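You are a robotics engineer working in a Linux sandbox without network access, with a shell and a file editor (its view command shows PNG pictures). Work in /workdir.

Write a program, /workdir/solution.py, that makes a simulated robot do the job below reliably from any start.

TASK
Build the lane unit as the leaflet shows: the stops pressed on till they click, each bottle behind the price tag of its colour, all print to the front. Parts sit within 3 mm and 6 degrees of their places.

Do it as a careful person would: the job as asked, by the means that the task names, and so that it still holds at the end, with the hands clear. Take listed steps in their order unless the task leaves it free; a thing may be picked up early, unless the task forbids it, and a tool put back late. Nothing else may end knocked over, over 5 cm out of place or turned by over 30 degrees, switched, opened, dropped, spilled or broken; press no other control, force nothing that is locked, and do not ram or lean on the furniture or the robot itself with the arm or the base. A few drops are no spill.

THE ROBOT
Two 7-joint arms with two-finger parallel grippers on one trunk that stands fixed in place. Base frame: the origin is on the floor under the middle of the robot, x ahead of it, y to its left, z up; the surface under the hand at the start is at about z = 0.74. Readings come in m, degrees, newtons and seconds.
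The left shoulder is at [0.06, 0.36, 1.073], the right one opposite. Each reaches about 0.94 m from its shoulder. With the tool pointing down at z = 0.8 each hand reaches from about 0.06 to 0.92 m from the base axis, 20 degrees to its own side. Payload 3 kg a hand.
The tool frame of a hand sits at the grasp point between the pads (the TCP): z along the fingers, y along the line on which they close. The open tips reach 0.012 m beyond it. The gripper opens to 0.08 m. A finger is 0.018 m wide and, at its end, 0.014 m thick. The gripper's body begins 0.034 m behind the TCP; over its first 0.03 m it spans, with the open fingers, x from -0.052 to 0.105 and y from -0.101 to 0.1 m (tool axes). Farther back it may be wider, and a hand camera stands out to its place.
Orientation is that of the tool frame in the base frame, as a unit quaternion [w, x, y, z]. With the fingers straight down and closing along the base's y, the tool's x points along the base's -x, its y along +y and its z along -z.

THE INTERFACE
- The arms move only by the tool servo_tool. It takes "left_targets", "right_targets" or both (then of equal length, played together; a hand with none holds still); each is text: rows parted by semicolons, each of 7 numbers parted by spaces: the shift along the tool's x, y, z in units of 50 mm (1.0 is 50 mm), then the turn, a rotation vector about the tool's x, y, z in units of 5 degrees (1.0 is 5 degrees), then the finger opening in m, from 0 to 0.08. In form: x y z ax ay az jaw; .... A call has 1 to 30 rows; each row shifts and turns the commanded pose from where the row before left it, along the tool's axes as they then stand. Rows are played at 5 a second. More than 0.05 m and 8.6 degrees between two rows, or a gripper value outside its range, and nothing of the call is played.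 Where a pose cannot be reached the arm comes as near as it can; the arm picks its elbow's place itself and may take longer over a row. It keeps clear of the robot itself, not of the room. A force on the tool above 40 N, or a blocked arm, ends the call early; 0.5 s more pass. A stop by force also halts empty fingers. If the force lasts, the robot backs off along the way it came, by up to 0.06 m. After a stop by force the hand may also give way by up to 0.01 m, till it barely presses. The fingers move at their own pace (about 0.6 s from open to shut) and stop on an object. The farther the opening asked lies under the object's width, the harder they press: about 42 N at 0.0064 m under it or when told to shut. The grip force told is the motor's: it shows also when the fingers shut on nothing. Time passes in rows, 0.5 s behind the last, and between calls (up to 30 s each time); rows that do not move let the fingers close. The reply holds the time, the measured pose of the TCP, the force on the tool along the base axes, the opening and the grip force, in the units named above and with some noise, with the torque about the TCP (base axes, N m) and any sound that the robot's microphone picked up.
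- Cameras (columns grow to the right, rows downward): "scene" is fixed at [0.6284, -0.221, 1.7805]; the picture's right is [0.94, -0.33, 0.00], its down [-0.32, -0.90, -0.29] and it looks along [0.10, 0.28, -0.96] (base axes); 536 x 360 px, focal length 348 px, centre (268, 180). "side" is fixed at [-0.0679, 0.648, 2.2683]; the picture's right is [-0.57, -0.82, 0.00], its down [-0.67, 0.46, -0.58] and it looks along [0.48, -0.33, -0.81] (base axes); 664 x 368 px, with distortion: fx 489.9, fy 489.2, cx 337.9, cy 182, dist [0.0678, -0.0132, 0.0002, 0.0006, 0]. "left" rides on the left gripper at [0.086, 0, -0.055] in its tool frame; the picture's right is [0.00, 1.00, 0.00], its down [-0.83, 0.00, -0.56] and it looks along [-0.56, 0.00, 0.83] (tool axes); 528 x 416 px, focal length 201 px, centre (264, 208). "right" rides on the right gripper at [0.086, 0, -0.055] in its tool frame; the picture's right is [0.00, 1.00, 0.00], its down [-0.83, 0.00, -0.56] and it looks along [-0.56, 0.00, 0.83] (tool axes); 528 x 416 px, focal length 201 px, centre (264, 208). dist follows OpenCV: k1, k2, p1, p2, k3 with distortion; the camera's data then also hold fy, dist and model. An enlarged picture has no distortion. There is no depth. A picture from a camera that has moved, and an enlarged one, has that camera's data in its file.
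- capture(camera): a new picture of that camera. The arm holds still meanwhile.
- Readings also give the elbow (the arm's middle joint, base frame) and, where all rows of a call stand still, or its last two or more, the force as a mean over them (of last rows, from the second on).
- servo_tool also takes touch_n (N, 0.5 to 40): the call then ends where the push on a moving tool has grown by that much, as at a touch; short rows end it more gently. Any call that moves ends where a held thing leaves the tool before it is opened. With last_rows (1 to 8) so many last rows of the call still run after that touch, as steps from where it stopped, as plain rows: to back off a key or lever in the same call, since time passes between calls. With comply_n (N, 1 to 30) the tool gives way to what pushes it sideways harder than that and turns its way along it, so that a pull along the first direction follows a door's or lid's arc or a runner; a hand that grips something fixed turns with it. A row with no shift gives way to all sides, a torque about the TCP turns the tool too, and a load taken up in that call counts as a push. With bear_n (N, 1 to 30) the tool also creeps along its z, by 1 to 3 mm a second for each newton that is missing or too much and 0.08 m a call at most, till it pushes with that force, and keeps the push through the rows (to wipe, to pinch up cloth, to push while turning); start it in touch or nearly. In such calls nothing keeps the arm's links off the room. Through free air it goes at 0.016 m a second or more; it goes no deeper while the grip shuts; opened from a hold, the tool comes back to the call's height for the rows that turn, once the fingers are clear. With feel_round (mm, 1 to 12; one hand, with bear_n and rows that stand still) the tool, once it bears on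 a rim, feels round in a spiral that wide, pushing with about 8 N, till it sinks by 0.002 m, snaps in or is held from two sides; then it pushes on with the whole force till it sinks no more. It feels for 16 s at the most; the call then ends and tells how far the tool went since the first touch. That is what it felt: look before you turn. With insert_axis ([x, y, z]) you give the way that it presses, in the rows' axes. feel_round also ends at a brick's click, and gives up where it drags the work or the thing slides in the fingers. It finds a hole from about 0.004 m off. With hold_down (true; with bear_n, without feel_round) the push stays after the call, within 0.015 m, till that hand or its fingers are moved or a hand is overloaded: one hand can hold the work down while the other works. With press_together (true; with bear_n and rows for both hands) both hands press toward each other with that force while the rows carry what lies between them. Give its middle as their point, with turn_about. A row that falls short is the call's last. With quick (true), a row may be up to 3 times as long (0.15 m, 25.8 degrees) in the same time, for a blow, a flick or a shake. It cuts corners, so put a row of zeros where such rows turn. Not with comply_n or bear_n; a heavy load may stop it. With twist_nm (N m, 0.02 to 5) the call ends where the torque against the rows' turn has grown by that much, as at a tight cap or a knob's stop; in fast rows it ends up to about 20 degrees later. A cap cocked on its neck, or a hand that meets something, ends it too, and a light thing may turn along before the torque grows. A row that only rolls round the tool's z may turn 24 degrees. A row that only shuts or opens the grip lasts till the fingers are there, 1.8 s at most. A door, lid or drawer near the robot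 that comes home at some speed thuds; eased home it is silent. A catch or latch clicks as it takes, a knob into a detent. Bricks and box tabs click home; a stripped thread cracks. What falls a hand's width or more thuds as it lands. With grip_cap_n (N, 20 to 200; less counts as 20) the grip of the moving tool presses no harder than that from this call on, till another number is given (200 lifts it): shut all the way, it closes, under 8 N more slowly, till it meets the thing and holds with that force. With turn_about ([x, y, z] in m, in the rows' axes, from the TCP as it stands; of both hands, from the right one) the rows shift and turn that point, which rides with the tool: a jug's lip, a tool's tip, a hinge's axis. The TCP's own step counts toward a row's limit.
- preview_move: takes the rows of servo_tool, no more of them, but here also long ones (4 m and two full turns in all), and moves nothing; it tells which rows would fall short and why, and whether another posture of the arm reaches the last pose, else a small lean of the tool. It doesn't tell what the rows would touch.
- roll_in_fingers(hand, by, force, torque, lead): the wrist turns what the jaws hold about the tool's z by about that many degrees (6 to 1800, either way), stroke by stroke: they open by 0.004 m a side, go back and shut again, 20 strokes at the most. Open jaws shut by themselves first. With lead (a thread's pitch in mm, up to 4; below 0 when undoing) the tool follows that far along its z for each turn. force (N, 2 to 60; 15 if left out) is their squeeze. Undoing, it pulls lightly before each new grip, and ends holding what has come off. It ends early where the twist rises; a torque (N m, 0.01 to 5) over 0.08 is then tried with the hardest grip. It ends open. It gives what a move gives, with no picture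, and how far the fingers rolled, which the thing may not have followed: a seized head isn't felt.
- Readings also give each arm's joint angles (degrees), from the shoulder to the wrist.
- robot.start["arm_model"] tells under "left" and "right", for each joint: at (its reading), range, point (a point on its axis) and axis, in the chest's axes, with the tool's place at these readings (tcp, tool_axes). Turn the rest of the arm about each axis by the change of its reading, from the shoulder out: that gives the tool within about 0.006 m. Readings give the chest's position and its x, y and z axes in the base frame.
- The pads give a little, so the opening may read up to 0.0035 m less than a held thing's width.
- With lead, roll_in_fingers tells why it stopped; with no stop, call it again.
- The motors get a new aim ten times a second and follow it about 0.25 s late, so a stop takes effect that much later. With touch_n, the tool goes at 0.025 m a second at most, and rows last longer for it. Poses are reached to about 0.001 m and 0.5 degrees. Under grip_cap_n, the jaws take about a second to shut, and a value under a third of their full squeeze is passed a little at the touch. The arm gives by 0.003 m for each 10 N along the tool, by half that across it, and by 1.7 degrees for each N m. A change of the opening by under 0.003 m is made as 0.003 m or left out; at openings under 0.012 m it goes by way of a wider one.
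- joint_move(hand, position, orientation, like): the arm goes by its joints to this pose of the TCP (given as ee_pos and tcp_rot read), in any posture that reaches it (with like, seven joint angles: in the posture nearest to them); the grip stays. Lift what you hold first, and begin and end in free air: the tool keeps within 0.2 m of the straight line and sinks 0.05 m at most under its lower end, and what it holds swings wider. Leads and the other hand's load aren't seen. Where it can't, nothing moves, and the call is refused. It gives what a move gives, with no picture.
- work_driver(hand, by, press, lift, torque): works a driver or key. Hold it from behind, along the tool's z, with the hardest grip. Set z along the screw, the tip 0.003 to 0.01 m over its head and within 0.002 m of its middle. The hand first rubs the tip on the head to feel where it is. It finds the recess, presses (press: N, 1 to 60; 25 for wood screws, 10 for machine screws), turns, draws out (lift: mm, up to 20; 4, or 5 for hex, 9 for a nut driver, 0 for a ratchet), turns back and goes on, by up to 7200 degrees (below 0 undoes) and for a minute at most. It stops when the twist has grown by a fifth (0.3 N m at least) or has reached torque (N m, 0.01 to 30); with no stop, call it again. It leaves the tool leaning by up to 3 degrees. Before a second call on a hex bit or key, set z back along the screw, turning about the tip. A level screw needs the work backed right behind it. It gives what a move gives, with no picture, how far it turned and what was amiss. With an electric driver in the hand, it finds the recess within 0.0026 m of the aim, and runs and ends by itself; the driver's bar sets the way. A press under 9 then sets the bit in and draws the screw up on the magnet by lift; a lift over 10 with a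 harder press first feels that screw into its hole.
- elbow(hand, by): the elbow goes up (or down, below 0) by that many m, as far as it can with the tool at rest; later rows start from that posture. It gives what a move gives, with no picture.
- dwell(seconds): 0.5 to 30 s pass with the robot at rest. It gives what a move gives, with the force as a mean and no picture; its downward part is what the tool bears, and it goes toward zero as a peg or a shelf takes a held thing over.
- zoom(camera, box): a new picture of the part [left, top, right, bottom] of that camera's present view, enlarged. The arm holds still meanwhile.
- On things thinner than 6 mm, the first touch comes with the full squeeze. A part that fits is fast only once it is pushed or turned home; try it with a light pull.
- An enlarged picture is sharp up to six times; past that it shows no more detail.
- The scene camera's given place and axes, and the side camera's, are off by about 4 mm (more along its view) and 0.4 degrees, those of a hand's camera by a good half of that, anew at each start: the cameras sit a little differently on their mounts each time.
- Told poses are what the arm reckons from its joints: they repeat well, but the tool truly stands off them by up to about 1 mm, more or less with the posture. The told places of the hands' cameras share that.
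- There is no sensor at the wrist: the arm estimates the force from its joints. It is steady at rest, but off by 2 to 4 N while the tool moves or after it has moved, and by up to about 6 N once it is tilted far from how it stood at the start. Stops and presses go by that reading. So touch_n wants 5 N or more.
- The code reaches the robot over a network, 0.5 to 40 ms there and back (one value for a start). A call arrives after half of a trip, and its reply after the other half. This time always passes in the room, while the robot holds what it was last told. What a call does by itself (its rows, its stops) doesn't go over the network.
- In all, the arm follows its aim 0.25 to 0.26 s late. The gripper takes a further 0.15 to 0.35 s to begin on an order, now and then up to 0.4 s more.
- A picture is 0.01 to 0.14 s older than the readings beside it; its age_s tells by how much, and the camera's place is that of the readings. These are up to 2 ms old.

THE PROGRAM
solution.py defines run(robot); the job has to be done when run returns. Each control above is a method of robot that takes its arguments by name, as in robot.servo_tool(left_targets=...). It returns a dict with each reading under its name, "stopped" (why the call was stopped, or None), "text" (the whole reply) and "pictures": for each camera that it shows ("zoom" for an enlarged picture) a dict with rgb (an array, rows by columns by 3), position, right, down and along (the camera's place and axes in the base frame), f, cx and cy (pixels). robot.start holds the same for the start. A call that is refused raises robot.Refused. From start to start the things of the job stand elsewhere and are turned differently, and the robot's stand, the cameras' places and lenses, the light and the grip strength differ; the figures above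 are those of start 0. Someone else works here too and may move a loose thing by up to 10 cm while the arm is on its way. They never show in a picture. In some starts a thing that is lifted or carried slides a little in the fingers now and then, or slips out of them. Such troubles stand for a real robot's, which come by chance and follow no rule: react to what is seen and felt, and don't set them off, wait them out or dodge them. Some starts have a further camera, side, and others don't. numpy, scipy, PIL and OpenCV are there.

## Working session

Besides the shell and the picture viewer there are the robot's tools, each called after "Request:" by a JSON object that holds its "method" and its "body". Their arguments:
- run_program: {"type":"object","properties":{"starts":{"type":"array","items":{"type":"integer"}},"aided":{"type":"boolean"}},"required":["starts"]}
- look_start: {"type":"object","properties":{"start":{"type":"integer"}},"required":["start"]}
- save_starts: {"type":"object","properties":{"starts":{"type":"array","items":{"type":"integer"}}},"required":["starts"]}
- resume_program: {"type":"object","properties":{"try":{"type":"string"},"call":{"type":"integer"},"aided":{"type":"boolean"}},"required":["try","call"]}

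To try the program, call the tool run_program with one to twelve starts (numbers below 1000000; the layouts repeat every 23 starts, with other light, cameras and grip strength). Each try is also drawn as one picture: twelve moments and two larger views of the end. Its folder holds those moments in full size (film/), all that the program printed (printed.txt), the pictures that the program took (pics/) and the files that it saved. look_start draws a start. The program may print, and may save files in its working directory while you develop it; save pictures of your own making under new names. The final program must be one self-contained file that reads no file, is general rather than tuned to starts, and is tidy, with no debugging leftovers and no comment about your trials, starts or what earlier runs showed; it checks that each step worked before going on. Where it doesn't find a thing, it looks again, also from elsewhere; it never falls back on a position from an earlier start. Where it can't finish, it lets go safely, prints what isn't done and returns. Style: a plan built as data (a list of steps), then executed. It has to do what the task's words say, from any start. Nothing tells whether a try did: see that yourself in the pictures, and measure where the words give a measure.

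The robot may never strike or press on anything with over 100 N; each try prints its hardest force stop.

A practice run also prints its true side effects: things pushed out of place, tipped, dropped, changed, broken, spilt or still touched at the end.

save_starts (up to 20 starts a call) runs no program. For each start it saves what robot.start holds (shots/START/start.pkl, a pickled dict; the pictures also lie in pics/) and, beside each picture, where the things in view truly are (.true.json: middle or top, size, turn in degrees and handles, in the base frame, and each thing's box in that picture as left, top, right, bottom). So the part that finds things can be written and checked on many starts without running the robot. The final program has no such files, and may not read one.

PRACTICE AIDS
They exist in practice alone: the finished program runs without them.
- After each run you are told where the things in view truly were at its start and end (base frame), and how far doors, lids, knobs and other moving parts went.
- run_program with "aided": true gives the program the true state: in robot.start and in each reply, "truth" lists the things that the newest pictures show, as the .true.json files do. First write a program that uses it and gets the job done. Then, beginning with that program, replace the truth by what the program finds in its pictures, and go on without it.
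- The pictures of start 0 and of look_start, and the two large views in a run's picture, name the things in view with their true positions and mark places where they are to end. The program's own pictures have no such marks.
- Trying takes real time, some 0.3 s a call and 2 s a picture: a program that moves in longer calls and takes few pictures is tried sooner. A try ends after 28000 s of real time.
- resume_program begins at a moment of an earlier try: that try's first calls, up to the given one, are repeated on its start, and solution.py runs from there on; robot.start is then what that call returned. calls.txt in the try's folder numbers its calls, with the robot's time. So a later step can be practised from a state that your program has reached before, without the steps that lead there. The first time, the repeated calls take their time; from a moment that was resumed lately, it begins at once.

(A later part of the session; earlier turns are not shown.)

```bash
cd /workdir && cat src/e_arm.py src/f_plan.py
```

```text
# ---------------------------------------------------------------- one arm and its camera

DOWN = turn(Y, 180)
MOUNT = shift(86, 0, -55) @ turn(Y, -34.22) @ turn(Z, 90)
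GAIN = [0.6]
WRIST, WRIST_OFFSET, REACH = 207.0, 88.0, 715.0


class Trouble(Exception):
    """A step did not go as planned."""


class Blocked(Trouble):
    """A hand cannot get where it should."""


class Arm:
    def __init__(self, robot, name):
        self.robot, self.name, self.side = robot, name, 1 if name == "left" else -1
        model = robot.start["arm_model"][name]
        self.shoulder = 1000 * (np.array(robot.start["chest position"]) + model["point"][0])
        self.twists = np.add(model["range"][-1], (12, -12))
        self.load, self.grip, self.width = None, None, 0.0      # the held part, its pose in the tool frame, its width
        self.clicked = self.fell_short = False
        self.read(robot.start)
        self.jaw = round(self.opening)
        self.told_mount = inv(self.pose) @ camera_pose(robot.start["pictures"][name])
        self.told_mount[:3, :3] = MOUNT[:3, :3]
        self.mount, self.table_tone, self.other = MOUNT, None, None
        self.aside = shift(500, self.side * 420, 1050) @ DOWN

    def read(self, reply):
        w, x, y, z = reply[f"{self.name}_tcp_rot"]
        self.pose = shift(1000 * np.array(reply[f"{self.name}_ee_pos"]))
        self.pose[:3, :3] = Rotation.from_quat([x, y, z, w]).as_matrix()
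        self.opening = 1000 * reply[f"{self.name}_opening"]
        self.clicked |= any(sound in reply.get("text", "").partition("heard:")[2] for sound in ("snap", "click"))

    def call(self, control, **arguments):
        """Works a control and takes note of what both hands report."""
        reply = control(**arguments)
        self.read(reply)
        self.other.read(reply)
        for arm in (self, self.other):
            if arm.load:
                arm.load.pose = arm.pose @ arm.grip
                if arm.opening < 0.4 * arm.width or "left the tool" in (reply["stopped"] or ""):
                    arm.load.lose()
                    arm.load = None
                    raise Trouble("the part slipped out of the fingers")
        return reply

    @property
    def hand(self):
        return hand_shape(round(self.opening)), self.pose

    def posture(self, poses):
        """At these tool poses: the wrist's place, its distance from the shoulder, and the last joint's angle."""
        toward = np.einsum("...ji,...j->...i", poses[..., :3, :3], self.shoulder - poses[..., :3, 3])
        wrist = WRIST_OFFSET * unit(toward * [1, 1, 0]) - WRIST * Z
        twist = self.side * np.degrees(np.arctan2(toward[..., 1], toward[..., 0])) - self.twists.mean()
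        return (np.einsum("...ij,...j->...i", poses[..., :3, :3], wrist) + poses[..., :3, 3],
                np.linalg.norm(toward - wrist, axis=-1), (twist + 180) % 360 - 180 + self.twists.mean())

    def strain(self, poses):
        """A price for holding the tool so; infinite where the arm cannot."""
        wrist, stretch, twist = self.posture(poses)
        lean = np.degrees(np.arccos(np.clip(-poses[..., 2, 2], -1, 1)))
        price = (np.maximum(stretch - 660, 0) / 12) ** 2 + 3 * np.maximum(stretch - 710, 0)
        price = price + (lean / 25) ** 2 + (twist / 70) ** 2
        possible = (stretch < REACH) & (stretch > 280) & (twist > self.twists[0]) & (twist < self.twists[1])
        return np.where(possible & (wrist[..., 2] > TABLE + 80) & (lean < 110), price, np.inf)

    @staticmethod
    def rows(path, step, swing=8.0):
        rows, last = [], path[0]
        for start, goal in zip(path, path[1:]):
            count = int(max(distance(start, goal) / step, angle(start, goal) / swing)) + 1
            for k in range(count):
                pose = between(start, goal, (k + 1) / count)
                rows.append([*(inv(last) @ pose)[:3, 3], *rotvec(inv(last) @ pose)])
                last = pose
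        return np.array(rows)

    def targets(self, rows):
        lines = (" ".join(f"{v:.5f}" for v in (*row[:3] / 50, *row[3:] / 5, self.jaw / 1000)) for row in rows)
        return {f"{self.name}_targets": ";".join(lines)}

    def can_follow(self, path):
        preview = self.robot.preview_move(**self.targets(self.rows([self.pose, *path], 300, 60)))
        return "fall short" not in preview["text"]

    def play(self, rows, **options):
        """Plays rows of shifts and turns; gives the reason if they were cut short."""
        for first in range(0, len(rows), 30):
            reply = self.call(self.robot.servo_tool, **self.targets(rows[first:first + 30]), **options)
            self.fell_short = "out of reach" in reply["text"]
            if reply["stopped"] or self.fell_short and first + 30 < len(rows):
                return reply["stopped"] or "it fell short"
        return None

    def follow(self, path, step=40.0):
        stopped = self.play(self.rows([self.pose, *path], step))
        if stopped or distance(self.pose, path[-1]) > 15:
            raise Blocked(f"the {self.name} arm did not get there: {stopped or 'it fell short'}")

    def settle(self, goal, tolerance, error=None, tries=6):
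        """Corrects the tool's pose till the error is within the tolerance."""
        for _ in range(tries):
            if (error() if error else distance(self.pose, goal) + angle(self.pose, goal)) < tolerance:
                return
            self.follow([between(self.pose, goal, GAIN[0])], 15)

    def feel(self, goal, force, step=5.0):
        """Moves toward a pose till the tool meets this force; tells whether it did."""
        ahead = unit((goal - self.pose)[:3, 3])
        if self.play(self.rows([self.pose, goal], step), touch_n=force):
            return True
        held_up = (goal - self.pose)[:3, 3] @ ahead > 2.5 and not self.fell_short
        if held_up:
            self.play(self.rows([goal, self.pose], 15))
        return held_up

    def press(self, force):
        """Pushes straight down with this force and eases off."""
        self.feel(raised(self.pose, -0.9 * force), force, 2.5)

    def set_jaw(self, opening):
        self.jaw = round(float(np.clip(opening, 0, 80)))
        self.play(np.zeros((1, 6)))

    def release(self, opening):
        self.load = None
        self.set_jaw(opening)

    def rest(self, seconds=0.5):
        self.call(self.robot.dwell, seconds=seconds)

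    def snap(self, box=None):
        if box is None:
            return self.robot.capture(camera=self.name)["pictures"][self.name]
        return self.robot.zoom(camera=self.name, box=[int(v) for v in box])["pictures"]["zoom"]

    def calibrate(self):
        """Finds from the open fingers how the camera sits on the hand; tells whether that worked."""
        picture = Picture(self.snap((132, 180, 396, 388)), MOUNT)
        if calibrate(picture, self.opening) < 0.6:
            return False
        self.mount = picture.pose
        return True

    def look(self, points=None):
        """A picture from the hand, enlarged to hold just these points."""
        box, view = None, self.robot.start["pictures"][self.name]
        if points is not None:
            whole = Picture(view, self.pose @ self.mount)
            uv = np.clip(whole.pixels(points), 0, whole.size)
            size = whole.size * np.clip(1.1 * np.max(np.ptp(uv, axis=0) / whole.size), 1 / 6, 1)
            corner = np.clip((uv.min(0) + uv.max(0) - size) / 2, 0, whole.size - size)
            box = (*corner, *corner + size)
        data = self.snap(box)
        self.pose = camera_pose(data) @ inv(self.told_mount)
        picture = Picture(data, self.pose @ self.mount, [self.hand, self.other.hand], self.table_tone)
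        picture.tool = self.pose
        return picture


def viewing(target, azimuth, elevation, reach):
    """The tool pose from which its camera sees a point clear of the fingers; azimuth 0 looks ahead."""
    eye = target - reach * apply(turn(Z, azimuth) @ turn(Y, elevation), X)
    return shift(eye) @ turn(Z, azimuth) @ turn(Y, elevation - 65) @ DOWN @ shift(-MOUNT[:3, 3])


# ---------------------------------------------------------------- grasps and ways

DETOUR, HANDOVER = 25.0, 45.0        # prices of taking a part anew from the table, or from the other hand


@dataclass(eq=False)
class Grasp:
    pose: np.ndarray         # of the tool, in the part's frame
    width: float
    price: float = 0.0
    shallow: bool = False    # only the finger tips reach the part


@lru_cache(maxsize=None)
def grasps_of(kind):
    found = []
    for grip in kind.grips:
        leans = range(-180, 180, 15) if grip.spare else range(-120, 121, 5)
        for (rank, point), lean, flip in product(enumerate(grip.points), leans, (0, 180)):
            pose = shift(point) @ turn(grip.axis, lean) @ turn(np.cross(Y, grip.axis), 90) @ turn(Z, flip) @ DOWN
            pose = pose @ shift(0, 0, -grip.depth)
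            if clearance(hand_shape(grip.width + 6), pose, [(kind.shape, np.eye(4))], 3) > 2.5:
                found.append(Grasp(pose, grip.width, 0.6 * rank + 10 * grip.spare + grip.depth, grip.depth > 8))
    return found


def approach(tool):
    """The side from which the fingers come to a grasp: from above, if the pads allow it."""
    across = tool[:3, 1]
    return unit(Z - across[2] * across) if abs(across[2]) < 0.7 else -tool[:3, 2]


@dataclass(eq=False)
class Stand:
    """A part's pose where it is taken or let go."""
    pose: np.ndarray
    spare: tuple = (16,)     # by how much the jaws may be wider than the part there; the best first
    price: float = 0.0
    askew: float = 0.0       # of the pads against the part, about its y
    rooms: dict = field(default_factory=dict)

    def tool(self, grasp_poses):
        tools = self.pose @ grasp_poses
        tools[..., :3, :3] = turn(self.pose[:3, 1], self.askew)[:3, :3] @ tools[..., :3, :3]
        return tools


@dataclass(eq=False)
class Move:
    price: float
    arm: Arm
    grasp: Grasp
    start: Stand             # None for a part that is held already
    end: Stand
    final: bool = False      # whether the end is the part's place on the base
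    passed: Grasp = None     # with which the other hand takes the part over at the end

    def __lt__(self, other):
        return self.price < other.price


def gap(shape, pose, obstacles, limit=20.0):
    return clearance(shape, pose, obstacles, min(limit, apply(pose, shape.corners)[:, 2].min() - TABLE))


def hands_part(kind, first, second):
    """Whether each of two hands can come to its grasp of a part, and leave it, while the other holds on."""
    for (moving, still), back in product(((first, second), (second, first)), (0, 20, 45)):
        hand, pose = hand_shape(moving.width + 14), moving.pose @ shift(0, 0, -back)
        if (clearance(hand, pose, [(hand_shape(still.width), still.pose)], 8) < 7
                or clearance(hand, pose, [(kind.shape, np.eye(4))], 3) < 2):
            return False
    return True


class Planner:
    def __init__(self, scene, arms):
        self.scene, self.arms = scene, arms
        self.spurned = []        # parts, arms and grasps that have not worked together
        self.random = np.random.default_rng(0)

    def room(self, thing, stand, grasp):
        """A price for the tightness of a grasp and of the way to it, and the jaws' opening for it."""
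        if grasp not in stand.rooms:
            others, tool, best = self.scene.known(thing), stand.tool(grasp.pose), (np.inf, 0)
            fixed, loose = (bodies(other for other in others if other.loose == wanted) for wanted in (False, True))
            poses = [shift(back * approach(tool)) @ tool for back in (0, 12, 30, 60)]
            shut = clearance(hand_shape(grasp.width), tool, fixed, 6)
            for rank, spare in enumerate(stand.spare):
                opening, least = round(max(grasp.width + spare, 12)), shut
                for pose, (obstacles, doubt) in product(poses, ((fixed, 0), (loose, 3))):
                    if least > 1.2:
                        least = min(least, clearance(hand_shape(opening), pose, obstacles, least + doubt) - doubt)
                if least > 1.2 and all(clearance(hand_shape(opening), pose, [(thing.shape, stand.pose)], 1) > 0
                                       for pose in poses[1:]):
                    best = min(best, (rank + 0.4 * (6 - least) ** 2, opening))
                if least > 5 or least < -8:
                    break
            stand.rooms[grasp] = best
        return stand.rooms[grasp]

    def moves(self, thing, ends, starts=(None,), arms=None, grasps=None):
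        """The ways to take a part from one of the starts to one of the ends with one grasp; the cheapest first."""
        grasps = grasps or grasps_of(thing.kind)
        poses, corners, queue = np.array([g.pose for g in grasps]), hand_shape(40).corners, []
        for arm, start, end in product(arms or self.arms, starts, ends):
            prices = np.array([g.price for g in grasps])
            for failed in (grasp.pose for *pair, grasp in self.spurned if pair == [thing, arm]):
                prices += 25 * np.exp(-4 * np.sum((poses - failed)[:, :3, :3] ** 2, axis=(1, 2)))
            for stand in filter(None, (start, end)):
                tools = stand.tool(poses)
                prices += stand.price + (arm.strain(tools) + arm.strain(raised(tools, 40))) / 2
                prices += max(0, -arm.side * stand.pose[1, 3]) / 25
                prices[(tools[:, 2, :3] @ corners.T).min(1) + tools[:, 2, 3] < TABLE + 1.2] = np.inf
            queue += [(Move(prices[k], arm, grasps[k], start, end), False) for k in np.flatnonzero(prices < np.inf)]
        heapq.heapify(queue)
        while queue:
            move, priced = heapq.heappop(queue)
            if priced:
                yield move
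                continue
            for stand in sorted(filter(None, (move.start, move.end)), key=lambda stand: -len(stand.rooms)):
                move.price += self.room(thing, stand, move.grasp)[0] if move.price < np.inf else 0
            if move.price < np.inf:
                heapq.heappush(queue, (move, True))

    def source(self, thing):
        """Where a part's next move begins.

        The jaws may set a plate upright that leans in a slot, and may meet the board askew, as its rack is far off.
        """
        for arm in self.arms:
            if arm.load is thing:
                return dict(arms=[arm], grasps=[Grasp(inv(arm.grip), arm.width)])
        starts, upright = [Stand(thing.pose, (20, 12, 7))], levelled(thing.pose)
        if thing.kind.rack and upright[2, 2] > 0.9 and 1.5 < angle(thing.pose, upright) < 9:
            starts[0].price = 15
            for price, pivot in ((0, 0 * Z), (8, thing.shape.middle)):
                pose = levelled(thing.pose @ shift(pivot)) @ shift(-pivot)
                sway = 2 * np.linalg.norm(apply(pose - thing.pose, thing.shape.corners), axis=1).max()
                starts.append(Stand(pose, (sway + 14, sway + 4), price))
        elif thing.kind is BOARD:
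            starts += [Stand(thing.pose, (20,), 1.5 * abs(slant), slant) for slant in (-4, -2, 2, 4)]
        return dict(starts=starts)

    def direct(self, thing, goal, source=None):
        move = next(self.moves(thing, [goal], **(source or self.source(thing))), None)
        if move:
            move.final = True
        return move

    def clear_places(self, thing, rest=np.eye(4)):
        """For clear places on the table near the robot, the poses that a part could take there in this attitude."""
        others, shape = self.scene.obstacles(thing), thing.shape
        spots = grid(400, 40) + [620, 0, TABLE]
        prices = np.linalg.norm(spots - thing.middle, axis=1) + 2 * np.abs(spots[:, 0] - 620)
        for spot in spots[np.argsort(prices)[:150]]:
            poses = [on_table(shape, shift(spot) @ turn(Z, yaw) @ rest @ shift(-shape.middle))
                     for yaw in range(-180, 180, 20)]
            poses = [pose for pose in poses if min(map(self.scene.margin, apply(pose, shape.corners)[::3])) > 35
                     and clearance(shape, pose, others, 26) > 25]
            if poses:
                yield poses

    def by_table(self, thing, goal, source, bound):
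        """The cheapest move that stands a part on the table so that a new grasp takes it to the goal."""
        best, tips = None, (0, -8, -15) if thing.kind is STOP and thing.pose[2, 2] < 0.9 else (0,)
        for count, poses in enumerate(islice(self.clear_places(thing), 8)):
            for pose in poses if count < 2 or bound == np.inf else ():
                stands = [Stand(pose @ turn_about(thing.shape.low[0] * X, tip * Y), price=-tip / 4) for tip in tips]
                move = next(self.moves(thing, stands, **source), None)
                if move and move.price + DETOUR < bound:
                    onward = self.direct(thing, goal, dict(starts=[Stand(pose, (20, 12))]))
                    move.price += DETOUR + (onward.price if onward else np.inf)
                    if move.price < bound:
                        best, bound = move, move.price
        return best

    def by_hand(self, thing, ends, source, bound):
        """The cheapest move that passes a part to the other hand, which then takes it to one of the ends."""
        gives = list(islice(self.moves(thing, [None], **source), 40))
        takes = [take for arm in {give.arm.other for give in gives}
                 for take in islice(self.moves(thing, ends, arms=[arm], grasps=grasps_of(thing.kind)[::3]), 80)]
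        pairs = [(give, take) for give, take in product(gives, takes) if give.arm is not take.arm]
        best = None
        for give, take in sorted(pairs, key=lambda pair: pair[0].price + pair[1].price)[:2000]:
            price = give.price + take.price + HANDOVER
            if price + 10 < bound and hands_part(thing.kind, give.grasp, take.grasp):
                strain, pose = self.meeting(thing, give, take)
                if price + strain < bound:
                    bound = price + strain
                    best = Move(bound, give.arm, give.grasp, give.start, Stand(pose), passed=take.grasp)
        return best

    def meeting(self, thing, give, take):
        """A price, and the part's pose in the air where two hands can both hold it."""
        spins = self.random.normal(size=(2000, 4))
        spins[:200, :2] = 0
        poses = np.tile(np.eye(4), (len(spins), 1, 1))
        poses[:, :3, :3] = Rotation.from_quat(spins).as_matrix()
        poses[:, :3, 3] = self.random.uniform([610, -100, TABLE + 110], [660, 100, TABLE + 230], (len(spins), 3))
        poses = poses @ shift(-thing.shape.middle)
        prices, spread = (1 - poses[:, 2, 2]) * thing.shape.extent / 5, 0.0
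        for move, back in product((give, take), (0, 90)):
            tools = poses @ move.grasp.pose @ shift(0, 0, -back)
            prices += move.arm.strain(tools) / 2
            spread += move.arm.side * move.arm.posture(tools)[0][:, 1] / 2
        prices += np.maximum(380 - spread, 0) / 15
        obstacles = self.scene.obstacles(thing)
        for k in np.argsort(prices)[:12]:
            held = [(hand_shape(move.grasp.width), poses[k] @ move.grasp.pose) for move in (give, take)]
            if spread[k] > 200 and all(gap(*body, obstacles, 40) > 35 for body in [(thing.shape, poses[k]), *held]):
                return prices[k], poses[k]
        return np.inf, None

    def anywhere(self, thing, source):
        """A move to a clear place of the table, with the part upright if that can be."""
        grasp = next(self.moves(thing, [None], **source)).grasp
        for rest in (np.eye(4), levelled(DOWN @ inv(grasp.pose))):
            for poses in islice(self.clear_places(thing, shift(-rest[:3, 3]) @ rest), 8):
                move = next(self.moves(thing, [Stand(pose) for pose in poses], **source), None)
                if move:
                    return move
        return None

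    def route(self, thing, goal):
        """The next move on a part's way to its goal; where no grasp suits both ends, the part is taken anew."""
        source = self.source(thing)
        best = self.direct(thing, goal, source)
        if best and best.price < DETOUR + 15 or not any(self.moves(thing, [None], **source)):
            return best
        if thing.kind is not BOARD:
            best = self.by_table(thing, goal, source, best.price if best else np.inf) or best
        best = self.by_hand(thing, [goal], source, best.price if best else np.inf) or best
        if best or thing.kind is BOARD:
            return best
        upright = [Stand(pose) for pose in next(self.clear_places(thing), ())]
        return self.by_hand(thing, upright, source, np.inf) or self.anywhere(thing, source)

    @staticmethod
    def aloft(arm, pose, height):
        """The pose at another height, drawn in as far as the arm's reach demands."""
        pose = raised(pose, height - pose[2, 3])
        poses = np.array([shift(k * unit((arm.shoulder - pose[:3, 3]) * [1, 1, 0])) @ pose for k in range(0, 200, 2)])
        return poses[np.argmax(arm.posture(poses)[1] < REACH)]

    def leeway(self, arm, pose, obstacles):
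        """How clear hand, wrist and load are of the obstacles, and how far the load is from the table's edge."""
        wrist = arm.posture(pose)[0]
        least = gap(hand_shape(max(arm.jaw, round(arm.opening))), pose, obstacles)
        least = min(least, *(shape.nearest(apply(inv(at), wrist[None]), 80) - 60 for shape, at in obstacles))
        if not arm.load:
            return np.array([least, 15])
        held = pose @ arm.grip
        return np.array([gap(arm.load.shape, held, obstacles, least + 10) - 10,
                         self.scene.margin(apply(held, arm.load.shape.middle)) - 25])

    def way(self, arm, goal):
        """Tool poses that lead to the goal over everything on the table."""
        start, obstacles = arm.pose, self.scene.obstacles(arm.load) + [arm.other.hand]
        if clearance(hand_shape(arm.jaw), goal, [arm.other.hand], 30) < (5 if arm.other.load else 30):
            raise Blocked("the other hand is in the way")
        tight = [(self.leeway(arm, end, obstacles) - 1, end) for end in (start, goal)]

        def needed(pose):
            return np.min([(15, 15), *(least + [0.1 * max(0, distance(pose, end) - 30), -5] for least, end in tight)], 0)

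        def clear(path):
            poses = np.array([between(a, b, part) for a, b in zip([start, *path], path)
                              for part in np.linspace(0, 1, 2 + int(distance(a, b) / 15 + angle(a, b) / 8))[1:]])
            return arm.posture(poses)[1].max() < REACH + 4 and all(
                np.all(self.leeway(arm, pose, obstacles) >= needed(pose)) for pose in poses)

        def upright(part):
            where = between(start, goal, part)[:3, 3]
            twist = np.interp(part, (0, 1), [arm.posture(end)[2] for end in (start, goal)])
            heading = np.degrees(np.arctan2(*(where - arm.shoulder)[1::-1]))
            return shift(where) @ turn(Z, heading + arm.side * twist) @ DOWN

        for via in ([], [upright(0.5)], [shift(-90 * X) @ upright(0.5)], [upright(part) for part in (0.1, 0.5, 0.9)]):
            paths = ([*(self.aloft(arm, pose, max(start[2, 3], goal[2, 3]) + extra) for pose in (start, *via, goal)), goal]
                     for extra in (0, 30, 60, 100, 150, 210))
            path = next(filter(clear, paths), None)
            if path and arm.can_follow(path):
                return path
        raise Blocked(f"the {arm.name} hand has no clear way")

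    def post(self, arm, target, tool, opening):
        """A pose from which an arm watches the other one at work on the target, well clear of it."""
        working = [(hand_shape(opening), raised(tool, height)) for height in (0, 60, 120)]
        obstacles = working + self.scene.obstacles(arm.other.load)
        best = (-np.inf, arm.aside)
        for azimuth, reach, elevation in product((55, 40, 70, 25), (380, 450, 520), (40, 30)):
            pose = viewing(target, -arm.side * azimuth, elevation, reach)
            least = gap(hand_shape(80), pose, obstacles, 70)
            if arm.strain(pose) < np.inf and least > 40:
                eye = apply(inv(tool), apply(pose, MOUNT[:3, 3]))
                hidden = hand_shape(opening).hides(eye, apply(inv(tool), target + grid(40, 20))).any(axis=1).mean()
                merit = least - abs(azimuth - 55) / 2 - reach / 10 + elevation / 2 - 60 * hidden
                best = max(best, (merit, pose), key=lambda item: item[0])
        return best[1]

    def lookout(self, target, azimuth):
        """The free arm, and its pose, that sees a place best from this side; None if neither can."""
        obstacles, best = self.scene.obstacles(), (np.inf, None)
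        for arm, elevation, reach in product(self.arms, (55, 70, 40), (280, 360, 450)):
            pose = viewing(target, azimuth, elevation, reach)
            price = arm.strain(pose) + reach / 40 + abs(elevation - 55) / 5 + max(0, -arm.side * pose[1, 3]) / 25
            if price < best[0] and not arm.load and gap(hand_shape(80), pose, obstacles, 60) > 50:
                best = (price, (arm, pose))
        return best[1]
```

```bash
cd /workdir && cat src/g_cell.py src/h_steps.py
```

```text
# ---------------------------------------------------------------- handling

SIDES = ((10, 170), (50, 200), (-15, 300), (80, 120), (20, 420))      # azimuths and distances from the middle


def around(point, reach):
    return point + reach * np.vstack([np.eye(3), -np.eye(3)]) * [1, 1, 0.4]


@dataclass
class Entry:
    """How a held part stands to its place on the base."""
    arm: Arm
    base: Thing
    seat: np.ndarray
    slant: np.ndarray = field(default_factory=lambda: np.eye(4))

    def tip(self, degrees, inset):
        """Makes a long part go in with the corner on the hand's side first, this far from the end of its slot."""
        side = np.sign(inv(self.arm.grip)[1, 3] + 10 * self.arm.side)
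        corner = side * self.arm.load.shape.high[1] * Y
        self.slant = shift(-side * inset * Y) @ turn_about(corner, -side * degrees * X)

    def tool(self, height):
        return raised(self.base.pose @ self.seat, height) @ self.slant @ inv(self.arm.grip)

    def offsets(self):
        corners = self.arm.load.shape.corners
        return apply(inv(self.base.pose @ self.seat) @ self.arm.load.pose - self.slant, corners[corners[:, 2] < 1])

    def height(self):
        return self.offsets()[:, 2].max()

    def stray(self):
        return np.abs(self.offsets()[:, :2]).max()


class Cell:
    """Both arms at work on the scene."""

    def __init__(self, robot):
        self.arms = left, right = Arm(robot, "left"), Arm(robot, "right")
        left.other, right.other = right, left
        self.scene = Scene()
        self.planner = Planner(self.scene, self.arms)

    def go(self, arm, goal):
        """Moves a hand over everything on the table; the other one makes way if it has to."""
        for last_try in (bool(arm.other.load), True):
            if distance(arm.pose, goal) < 2 and angle(arm.pose, goal) < 1:
                return
            try:
                return arm.follow(self.planner.way(arm, goal))
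            except Blocked:
                if last_try:
                    raise
                arm.other.follow(self.planner.way(arm.other, arm.other.aside))

    def look_from(self, arm, pose, points=None):
        """A list with the picture from there; empty if the hand cannot get there."""
        try:
            self.go(arm, pose)
        except Blocked:
            return []
        return [arm.look(points)]

    def overview(self, arm):
        """Calibrates an arm's camera over the table and takes its first picture."""
        arm.jaw = 80
        home = shift(680, arm.side * 235, TABLE + 310) @ DOWN
        for lean in (0, 20, -15):
            arm.follow([raised(arm.pose, max(0, home[2, 3] - arm.pose[2, 3])), home @ turn(Y, lean)])
            arm.set_jaw(80)
            if arm.calibrate():
                break
        picture = arm.look()
        spots = grid(200, 10) + [770, home[1, 3], TABLE]
        arm.table_tone = np.median(tones(picture.sample(picture.rgb, spots[picture.shows(spots)])), axis=0)
        picture.table_tone = arm.table_tone
        self.scene.find_top(picture)
        return picture

    def wide_views(self, azimuth, across):
        """A picture from each free hand, of its own side of the table."""
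        return [picture for arm in self.arms if not arm.load for picture in self.look_from(
            arm, viewing(np.array([760, arm.side * across, TABLE]), -arm.side * azimuth, 50, 400))]

    def close_views(self, target, reach, azimuths=(-50, 50, 0)):
        """Pictures of one place from several sides."""
        lookouts = filter(None, (self.planner.lookout(target, azimuth) for azimuth in azimuths))
        return [picture for arm, pose in lookouts for picture in self.look_from(arm, pose, around(target, reach))]

    def survey(self):
        pictures = [self.overview(arm) for arm in self.arms] + self.wide_views(55, 230)
        self.find_base(pictures)
        self.scene.find_leaflet(pictures)
        self.look_for(self.scene.parts, pictures)
        self.scene.note_racks()

    def look_for(self, things, pictures=()):
        """Finds these things in the pictures at hand, or else in new ones from other sides."""
        pictures = list(pictures)
        for side in (None, *SIDES):
            if side:
                pictures = pictures[-2:] + self.wide_views(*side)
            for thing in things:
                if pictures and (thing.pose is None or not thing.faced and thing.was is None):
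                    self.scene.find(thing, pictures)
            if all(thing.pose is not None and (thing.faced or thing.was is not None) for thing in things):
                return

    def find_base(self, pictures=()):
        self.scene.base.lose()
        self.look_for([self.scene.base], pictures)
        if self.scene.base.pose is None:
            raise Trouble("the base is nowhere to be seen")

    def find_again(self, thing, place):
        """Looks for a lost part where it was and then all over the table, till a close look bears it out."""
        scene, pictures = self.scene, []
        hints = near_places(place) if thing.was is not None and distance(thing.was, place) < 120 else []
        for side in SIDES if thing.was is None else (None, *SIDES):
            if side is None:
                pictures = self.close_views(np.append(thing.was[:2, 3], TABLE + 20), 170)
            else:
                pictures = pictures[-2:] + self.wide_views(*side)
            share = scene.find(thing, pictures, hints) if pictures else 0.0
            if share and (side or share < 0.65 or not (thing.resting and thing.faced)):
                close = self.close_views(thing.middle, thing.shape.extent + 30, (20, -70, 70))
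                share = scene.find(thing, close, hints) if close else share
            if share > 0.5:
                return
            thing.pose = None
        raise Trouble("the part is nowhere to be seen")

    def goal(self, kind, seat):
        return Stand(self.scene.base.pose @ seat, (20, 12) if kind is BOARD else (8, 5))

    def watch(self, move, tool):
        target = self.scene.base.pose[:3, 3] * 0.4 + move.end.pose[:3, 3] * 0.6 + 25 * Z
        return self.planner.post(move.arm.other, target, tool, move.grasp.width + 8)

    def reach_for(self, thing, move):
        """Brings a hand over a part and looks; gives the move made to fit, or None if the part is not as expected."""
        scene, arm, tool, before = self.scene, move.arm, move.start.tool(move.grasp.pose), thing.pose
        post = self.watch(move, move.end.pose @ move.grasp.pose) if move.final else arm.other.aside
        self.go(arm.other, post if arm.side * (tool - post)[1, 3] > 280 else arm.other.aside)
        arm.jaw = move.start.rooms[move.grasp][1]
        above = shift(45 * approach(tool)) @ tool
        above = self.planner.aloft(arm, above, max(above[2, 3], TABLE + 130))
        back = shift(-70 * tool[:3, 2] * [1, 1, 0]) @ above
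        if tool[2, 2] < -0.8 or arm.strain(back) == np.inf or gap(hand_shape(arm.jaw), back, scene.obstacles()) < 15:
            back = above
        self.go(arm, back)
        pictures = [arm.look()]
        for part in scene.known(thing):
            if part.loose and distance(part.pose, before) < 200:
                scene.check(part, pictures)
        scene.check(thing, pictures)
        if thing.pose is None or distance(thing.pose, before) > 10 or angle(thing.pose, before) > 15:
            return None
        self.go(arm, above)
        ends = [None if move.passed else move.end]
        fitted = next(self.planner.moves(thing, ends, self.planner.source(thing)["starts"], [arm], [move.grasp]), None)
        return fitted and replace(move, start=fitted.start)

    def close_on(self, arm, thing, grasp, tool, side):
        """Comes to a grasp from this side and shuts the fingers; backs off if they do not hold the part."""
        before, opening = shift(45 * side) @ tool, arm.jaw
        arm.follow([before], 15)
        arm.settle(before, 1.5)
        met = arm.feel(tool @ shift(0, 0, 3 * grasp.shallow), 7)
        if not met or grasp.shallow and distance(arm.pose, tool) < 4:
            if not grasp.shallow:
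                arm.settle(tool, 0.7, tries=3)
            arm.set_jaw(0)
            if max(grasp.width - 4, 2) < arm.opening < grasp.width + 2.5:
                arm.load, arm.grip, arm.width = thing, inv(grasp.pose), grasp.width
                return
            arm.set_jaw(opening)
        arm.follow([before], 15)
        raise Blocked("the fingers do not get hold of the part")

    def take(self, thing, move):
        arm, tool = move.arm, move.start.tool(move.grasp.pose)
        arm.jaw = opening = move.start.rooms[move.grasp][1]
        self.close_on(arm, thing, move.grasp, tool, approach(tool))
        thing.sunk, lifted = 0.0, raised(arm.pose, 45)
        if arm.feel(lifted, 18) and arm.feel(lifted, 12):
            arm.release(opening)
            thing.lose()
            raise Blocked("the part is stuck")

    def let_go(self, move):
        """Opens the fingers and lifts the hand. The board tips easily, so it first comes to rest between them."""
        arm, opening = move.arm, move.end.rooms[move.grasp][1]
        if arm.load.kind is BOARD:
            arm.release(arm.width + 3)
            arm.rest(2)
        arm.release(opening)
        clear = shift(25 * approach(arm.pose)) @ arm.pose
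        arm.follow([clear, self.planner.aloft(arm, clear, arm.pose[2, 3] + 70)], 15)

    def set_down(self, thing, move):
        arm, tool = move.arm, move.end.pose @ move.grasp.pose
        self.go(arm, raised(tool, 30))
        arm.feel(raised(tool, -5), 7)
        self.let_go(move)
        thing.pose = on_table(thing.shape, levelled(thing.pose))

    def hand_over(self, thing, move):
        giver, taker, grasp = move.arm, move.arm.other, move.passed
        self.go(giver, move.end.pose @ move.grasp.pose)
        taker.jaw = grasp.width + 14
        self.go(taker, thing.pose @ grasp.pose @ shift(0, 0, -90))
        giver.rest()
        self.scene.in_hand(thing, [arm.look(around(thing.middle, thing.shape.extent + 20)) for arm in (giver, taker)])
        giver.grip, tool = inv(giver.pose) @ thing.pose, thing.pose @ grasp.pose
        if angle(tool, taker.pose) < 30 and hands_part(thing.kind, Grasp(inv(giver.grip), giver.width), grasp):
            self.close_on(taker, thing, grasp, tool, -tool[:3, 2])
            giver.release(giver.width + 14)
            giver.follow([giver.pose @ shift(0, 0, -90)], 15)
            self.go(giver, giver.aside)

    def look_at_base(self, arm, thing):
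        """A picture from each hand of a part at the base, and the freedoms of the base and the cameras in them."""
        under = np.vstack([thing.corners * [1, 1, 0] + [dx, dy, TABLE] for dx, dy in product((-55, 55), repeat=2)])
        pictures = [arm.look(np.vstack([thing.corners, under])),
                    arm.other.look(np.vstack([thing.corners, self.scene.base.corners]))]
        if arm.load:
            thing.pose = arm.pose @ arm.grip
        return pictures, self.scene.register(pictures)

    def measure(self, arm):
        """Finds how the held part and the base stand to each other; tells whether the base is still there."""
        arm.rest()
        pictures, freedoms = self.look_at_base(arm, arm.load)
        if freedoms:
            self.scene.in_hand(arm.load, pictures, freedoms)
            arm.grip = inv(arm.pose) @ arm.load.pose
        return bool(freedoms)

    def build_in(self, thing, move, seat):
        """Lines a held part up with its place and lowers it home; leaves off if the grasp no longer suits."""
        arm, rim, entry = move.arm, thing.kind.rim, Entry(move.arm, self.scene.base, seat)
        post = self.watch(move, entry.tool(0))
        for attempt in range(5):
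            if thing.kind is BOARD:
                entry.tip(6, 4)
            if not attempt:
                self.go(arm, entry.tool(rim + 35))
                self.go(arm.other, post)
                if arm.feel(entry.tool(rim + 10), 8):
                    arm.follow([raised(arm.pose, 8)])
            if not self.measure(arm):
                arm.follow([self.planner.aloft(arm, arm.pose, arm.pose[2, 3] + 90)], 15)
                return self.find_base()
            if distance(inv(arm.grip), move.grasp.pose) > 5 or angle(inv(arm.grip), move.grasp.pose) > 5:
                return arm.follow([raised(arm.pose, 20)], 15)
            near = entry.stray() < 2.5
            arm.follow([entry.tool(max(entry.height(), rim + 6))], 15)
            if arm.feel(entry.tool(rim + 3), 8) or not near:
                continue
            arm.settle(entry.tool(rim + 3), 0.3, entry.stray, 8)
            if self.lower(arm, entry):
                thing.seat = seat
                return self.let_go(move)
            arm.feel(raised(arm.pose, rim + 10 - entry.offsets()[:, 2].min()), 18)
        raise Blocked("the part does not go into its place")

    def lower(self, arm, entry):
        """Lowers a part that is lined up, and presses a stop on; tells whether it went home."""
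        kind, arm.clicked = arm.load.kind, False
        arm.feel(entry.tool(-5), 6)
        smooth = entry.height() < 2.5
        if entry.height() > 5:
            arm.play(np.zeros((5, 6)), bear_n=8, feel_round=3, insert_axis=list(-arm.pose[2, :3]))
            arm.feel(entry.tool(-5), 6)
        if kind is BOARD:
            return entry.height() < 5 and self.level(arm, entry)
        if kind is not STOP:
            return smooth or entry.height() < 6 and self.measure(arm) and entry.height() < 2.5
        for force in (26, 33):
            if entry.height() < 7 and not arm.clicked:
                arm.press(force)
        return arm.clicked

    def level(self, arm, entry):
        """Draws the board's first corner to the end of the slot and lets the other one down after it."""
        for degrees, inset, height in ((2.6, -1, 10), (0, -1, 9), (0, 0, -5)):
            entry.tip(degrees, inset)
            if arm.feel(entry.tool(height), 7) and height > 0:
                return False
        if entry.height() > 5 or not self.measure(arm) or entry.height() > 2.5:
            return False
        arm.settle(entry.tool(entry.height()), 0.8, tries=3)
        return True

    def confirm(self, arm, thing):
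        """Looks whether a part that was just let go sits in its place; a stop has shown that by its click."""
        if thing.kind is not STOP:
            pictures, freedoms = self.look_at_base(arm, thing)
            if freedoms and not self.scene.sits(thing, pictures):
                raise Trouble("the part does not sit in its place")

    def install(self, thing, seat):
        """Brings a part to its place on the base, by as many grasps as that takes."""
        for _ in range(10):
            if thing.pose is None:
                self.find_again(thing, self.scene.base.pose @ seat)
                if thing.kind is not STOP and in_place(thing, self.scene.base.pose @ seat):
                    thing.seat = seat
                    return
            move = self.planner.route(thing, self.goal(thing.kind, seat))
            if move is None:
                if not any(arm.load for arm in self.arms):
                    thing.lose()
                raise Trouble("no grasp suits the part")
            try:
                self.carry_out(thing, move, seat)
            except Blocked:
                self.planner.spurned.append((thing, move.arm, move.grasp))
                raise
            if thing.seat is not None:
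                return self.confirm(move.arm, thing)
        raise Trouble("the part cannot be brought to its place")

    def carry_out(self, thing, move, seat):
        if move.start:
            move = self.reach_for(thing, move)
            if move is None:
                return
            self.take(thing, move)
        if move.final:
            self.build_in(thing, move, seat)
        elif move.passed:
            self.hand_over(thing, move)
        else:
            self.set_down(thing, move)

    def inspect(self):
        """Looks the unit over from both sides; parts that are out of place become loose again."""
        scene = self.scene
        pictures = self.close_views(scene.base.middle + 65 * Z, 190, (-45, 45))
        if pictures and scene.register(pictures):
            for part in scene.parts:
                if part.seat is not None and part.kind is not STOP:
                    scene.sits(part, pictures)

    def back_off(self, put_down):
        """Lifts the hands clear after a trouble and, if asked, puts a held part on the table."""
        for arm in self.arms:
            if arm.pose[2, 3] < TABLE + 110:
                arm.feel(self.planner.aloft(arm, arm.pose, arm.pose[2, 3] + 60), 15)
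            move = put_down and arm.load and self.planner.anywhere(arm.load, self.planner.source(arm.load))
            if move:
                self.set_down(arm.load, move)

    def withdraw(self):
        for arm in self.arms:
            self.go(arm, arm.aside)


# ---------------------------------------------------------------- the job

@dataclass(eq=False)
class Step:
    stage: int               # the leaflet's picture; steps of one stage may come in any order
    name: str
    kind: Kind
    colour: str
    seat: np.ndarray         # the part's pose on the base
    price: float = 0.0       # a higher one lets other steps of the stage go first


def make_plan():
    lanes = list(zip(LANES, LANES.values(), ("green", "yellow", "orange")))
    return [*(Step(2, f"{lane} stop", STOP, "black", shift(8.6, y, FLOOR)) for lane, y, _ in lanes),
            *(Step(3, f"{slot} divider", DIVIDER, "white", shift(13.2, y, FLOOR)) for slot, y in SLOTS.items()),
            *(Step(4, f"{colour} tag", TAG, colour, shift(-67, y, FLOOR), 10 * (y == 0)) for _, y, colour in lanes),
            Step(5, "front fence", FENCE, "pale blue", shift(-41, 0, FLOOR)),
            *(Step(6, f"{colour} bottle", BOTTLE, colour, shift(-21, y, FLOOR), 10 * (y == 0))
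              for _, y, colour in lanes),
            Step(7, "back board", BOARD, "teal", shift(67.5, 0, FLOOR))]


def undone(cell, plan):
    return [step for step in plan if not any(part.seat is step.seat for part in cell.scene.parts)]


def next_up(cell, steps, failures):
    """Of the steps of the earliest stage, the one to do now, with the part for it. Strayed parts go first."""
    options = []
    for step, part in product(steps, [arm.load for arm in cell.arms if arm.load] or cell.scene.parts):
        if step.stage == steps[0].stage and (part.kind, part.colour) == (step.kind, step.colour) and part.seat is None:
            goal = cell.goal(step.kind, step.seat)
            move = part.pose is not None and cell.planner.direct(part, goal)
            price = (move.price if move else 200) + step.price
            if part.was is not None:
                price += min(distance(part.was, goal.pose), 120) - 1000
            options.append((price + 100 * failures[step] + 400 * failures[part], step, part))
    return min(options, key=lambda option: option[0])[1:]


def execute(cell, plan):
    """Works through the plan till a last look finds every part in its place, or a step keeps failing."""
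    failures = Counter()
    for _ in range(3):
        while steps := undone(cell, plan):
            if cell.scene.base.pose is None:
                cell.find_base()
            step, part = next_up(cell, steps, failures)
            try:
                cell.install(part, step.seat)
            except Trouble as trouble:
                print(f"{step.name}: {trouble}")
                failures.update([step, part])
                if failures[step] > 7:
                    return
                with suppress(Trouble):
                    cell.back_off(put_down=failures[step] % 2 == 0 and part.kind is not BOARD)
        cell.inspect()
        if not undone(cell, plan):
            return


def run(robot):
    cell, plan = Cell(robot), make_plan()
    for action in (lambda: (cell.survey(), execute(cell, plan)), lambda: cell.back_off(put_down=True), cell.withdraw):
        try:
            action()
        except (Trouble, robot.Refused) as trouble:
            print(trouble)
    left = [step.name for step in undone(cell, plan)]
    print(f"Not done: {', '.join(left)}." if left else "The lane unit is built.")
```

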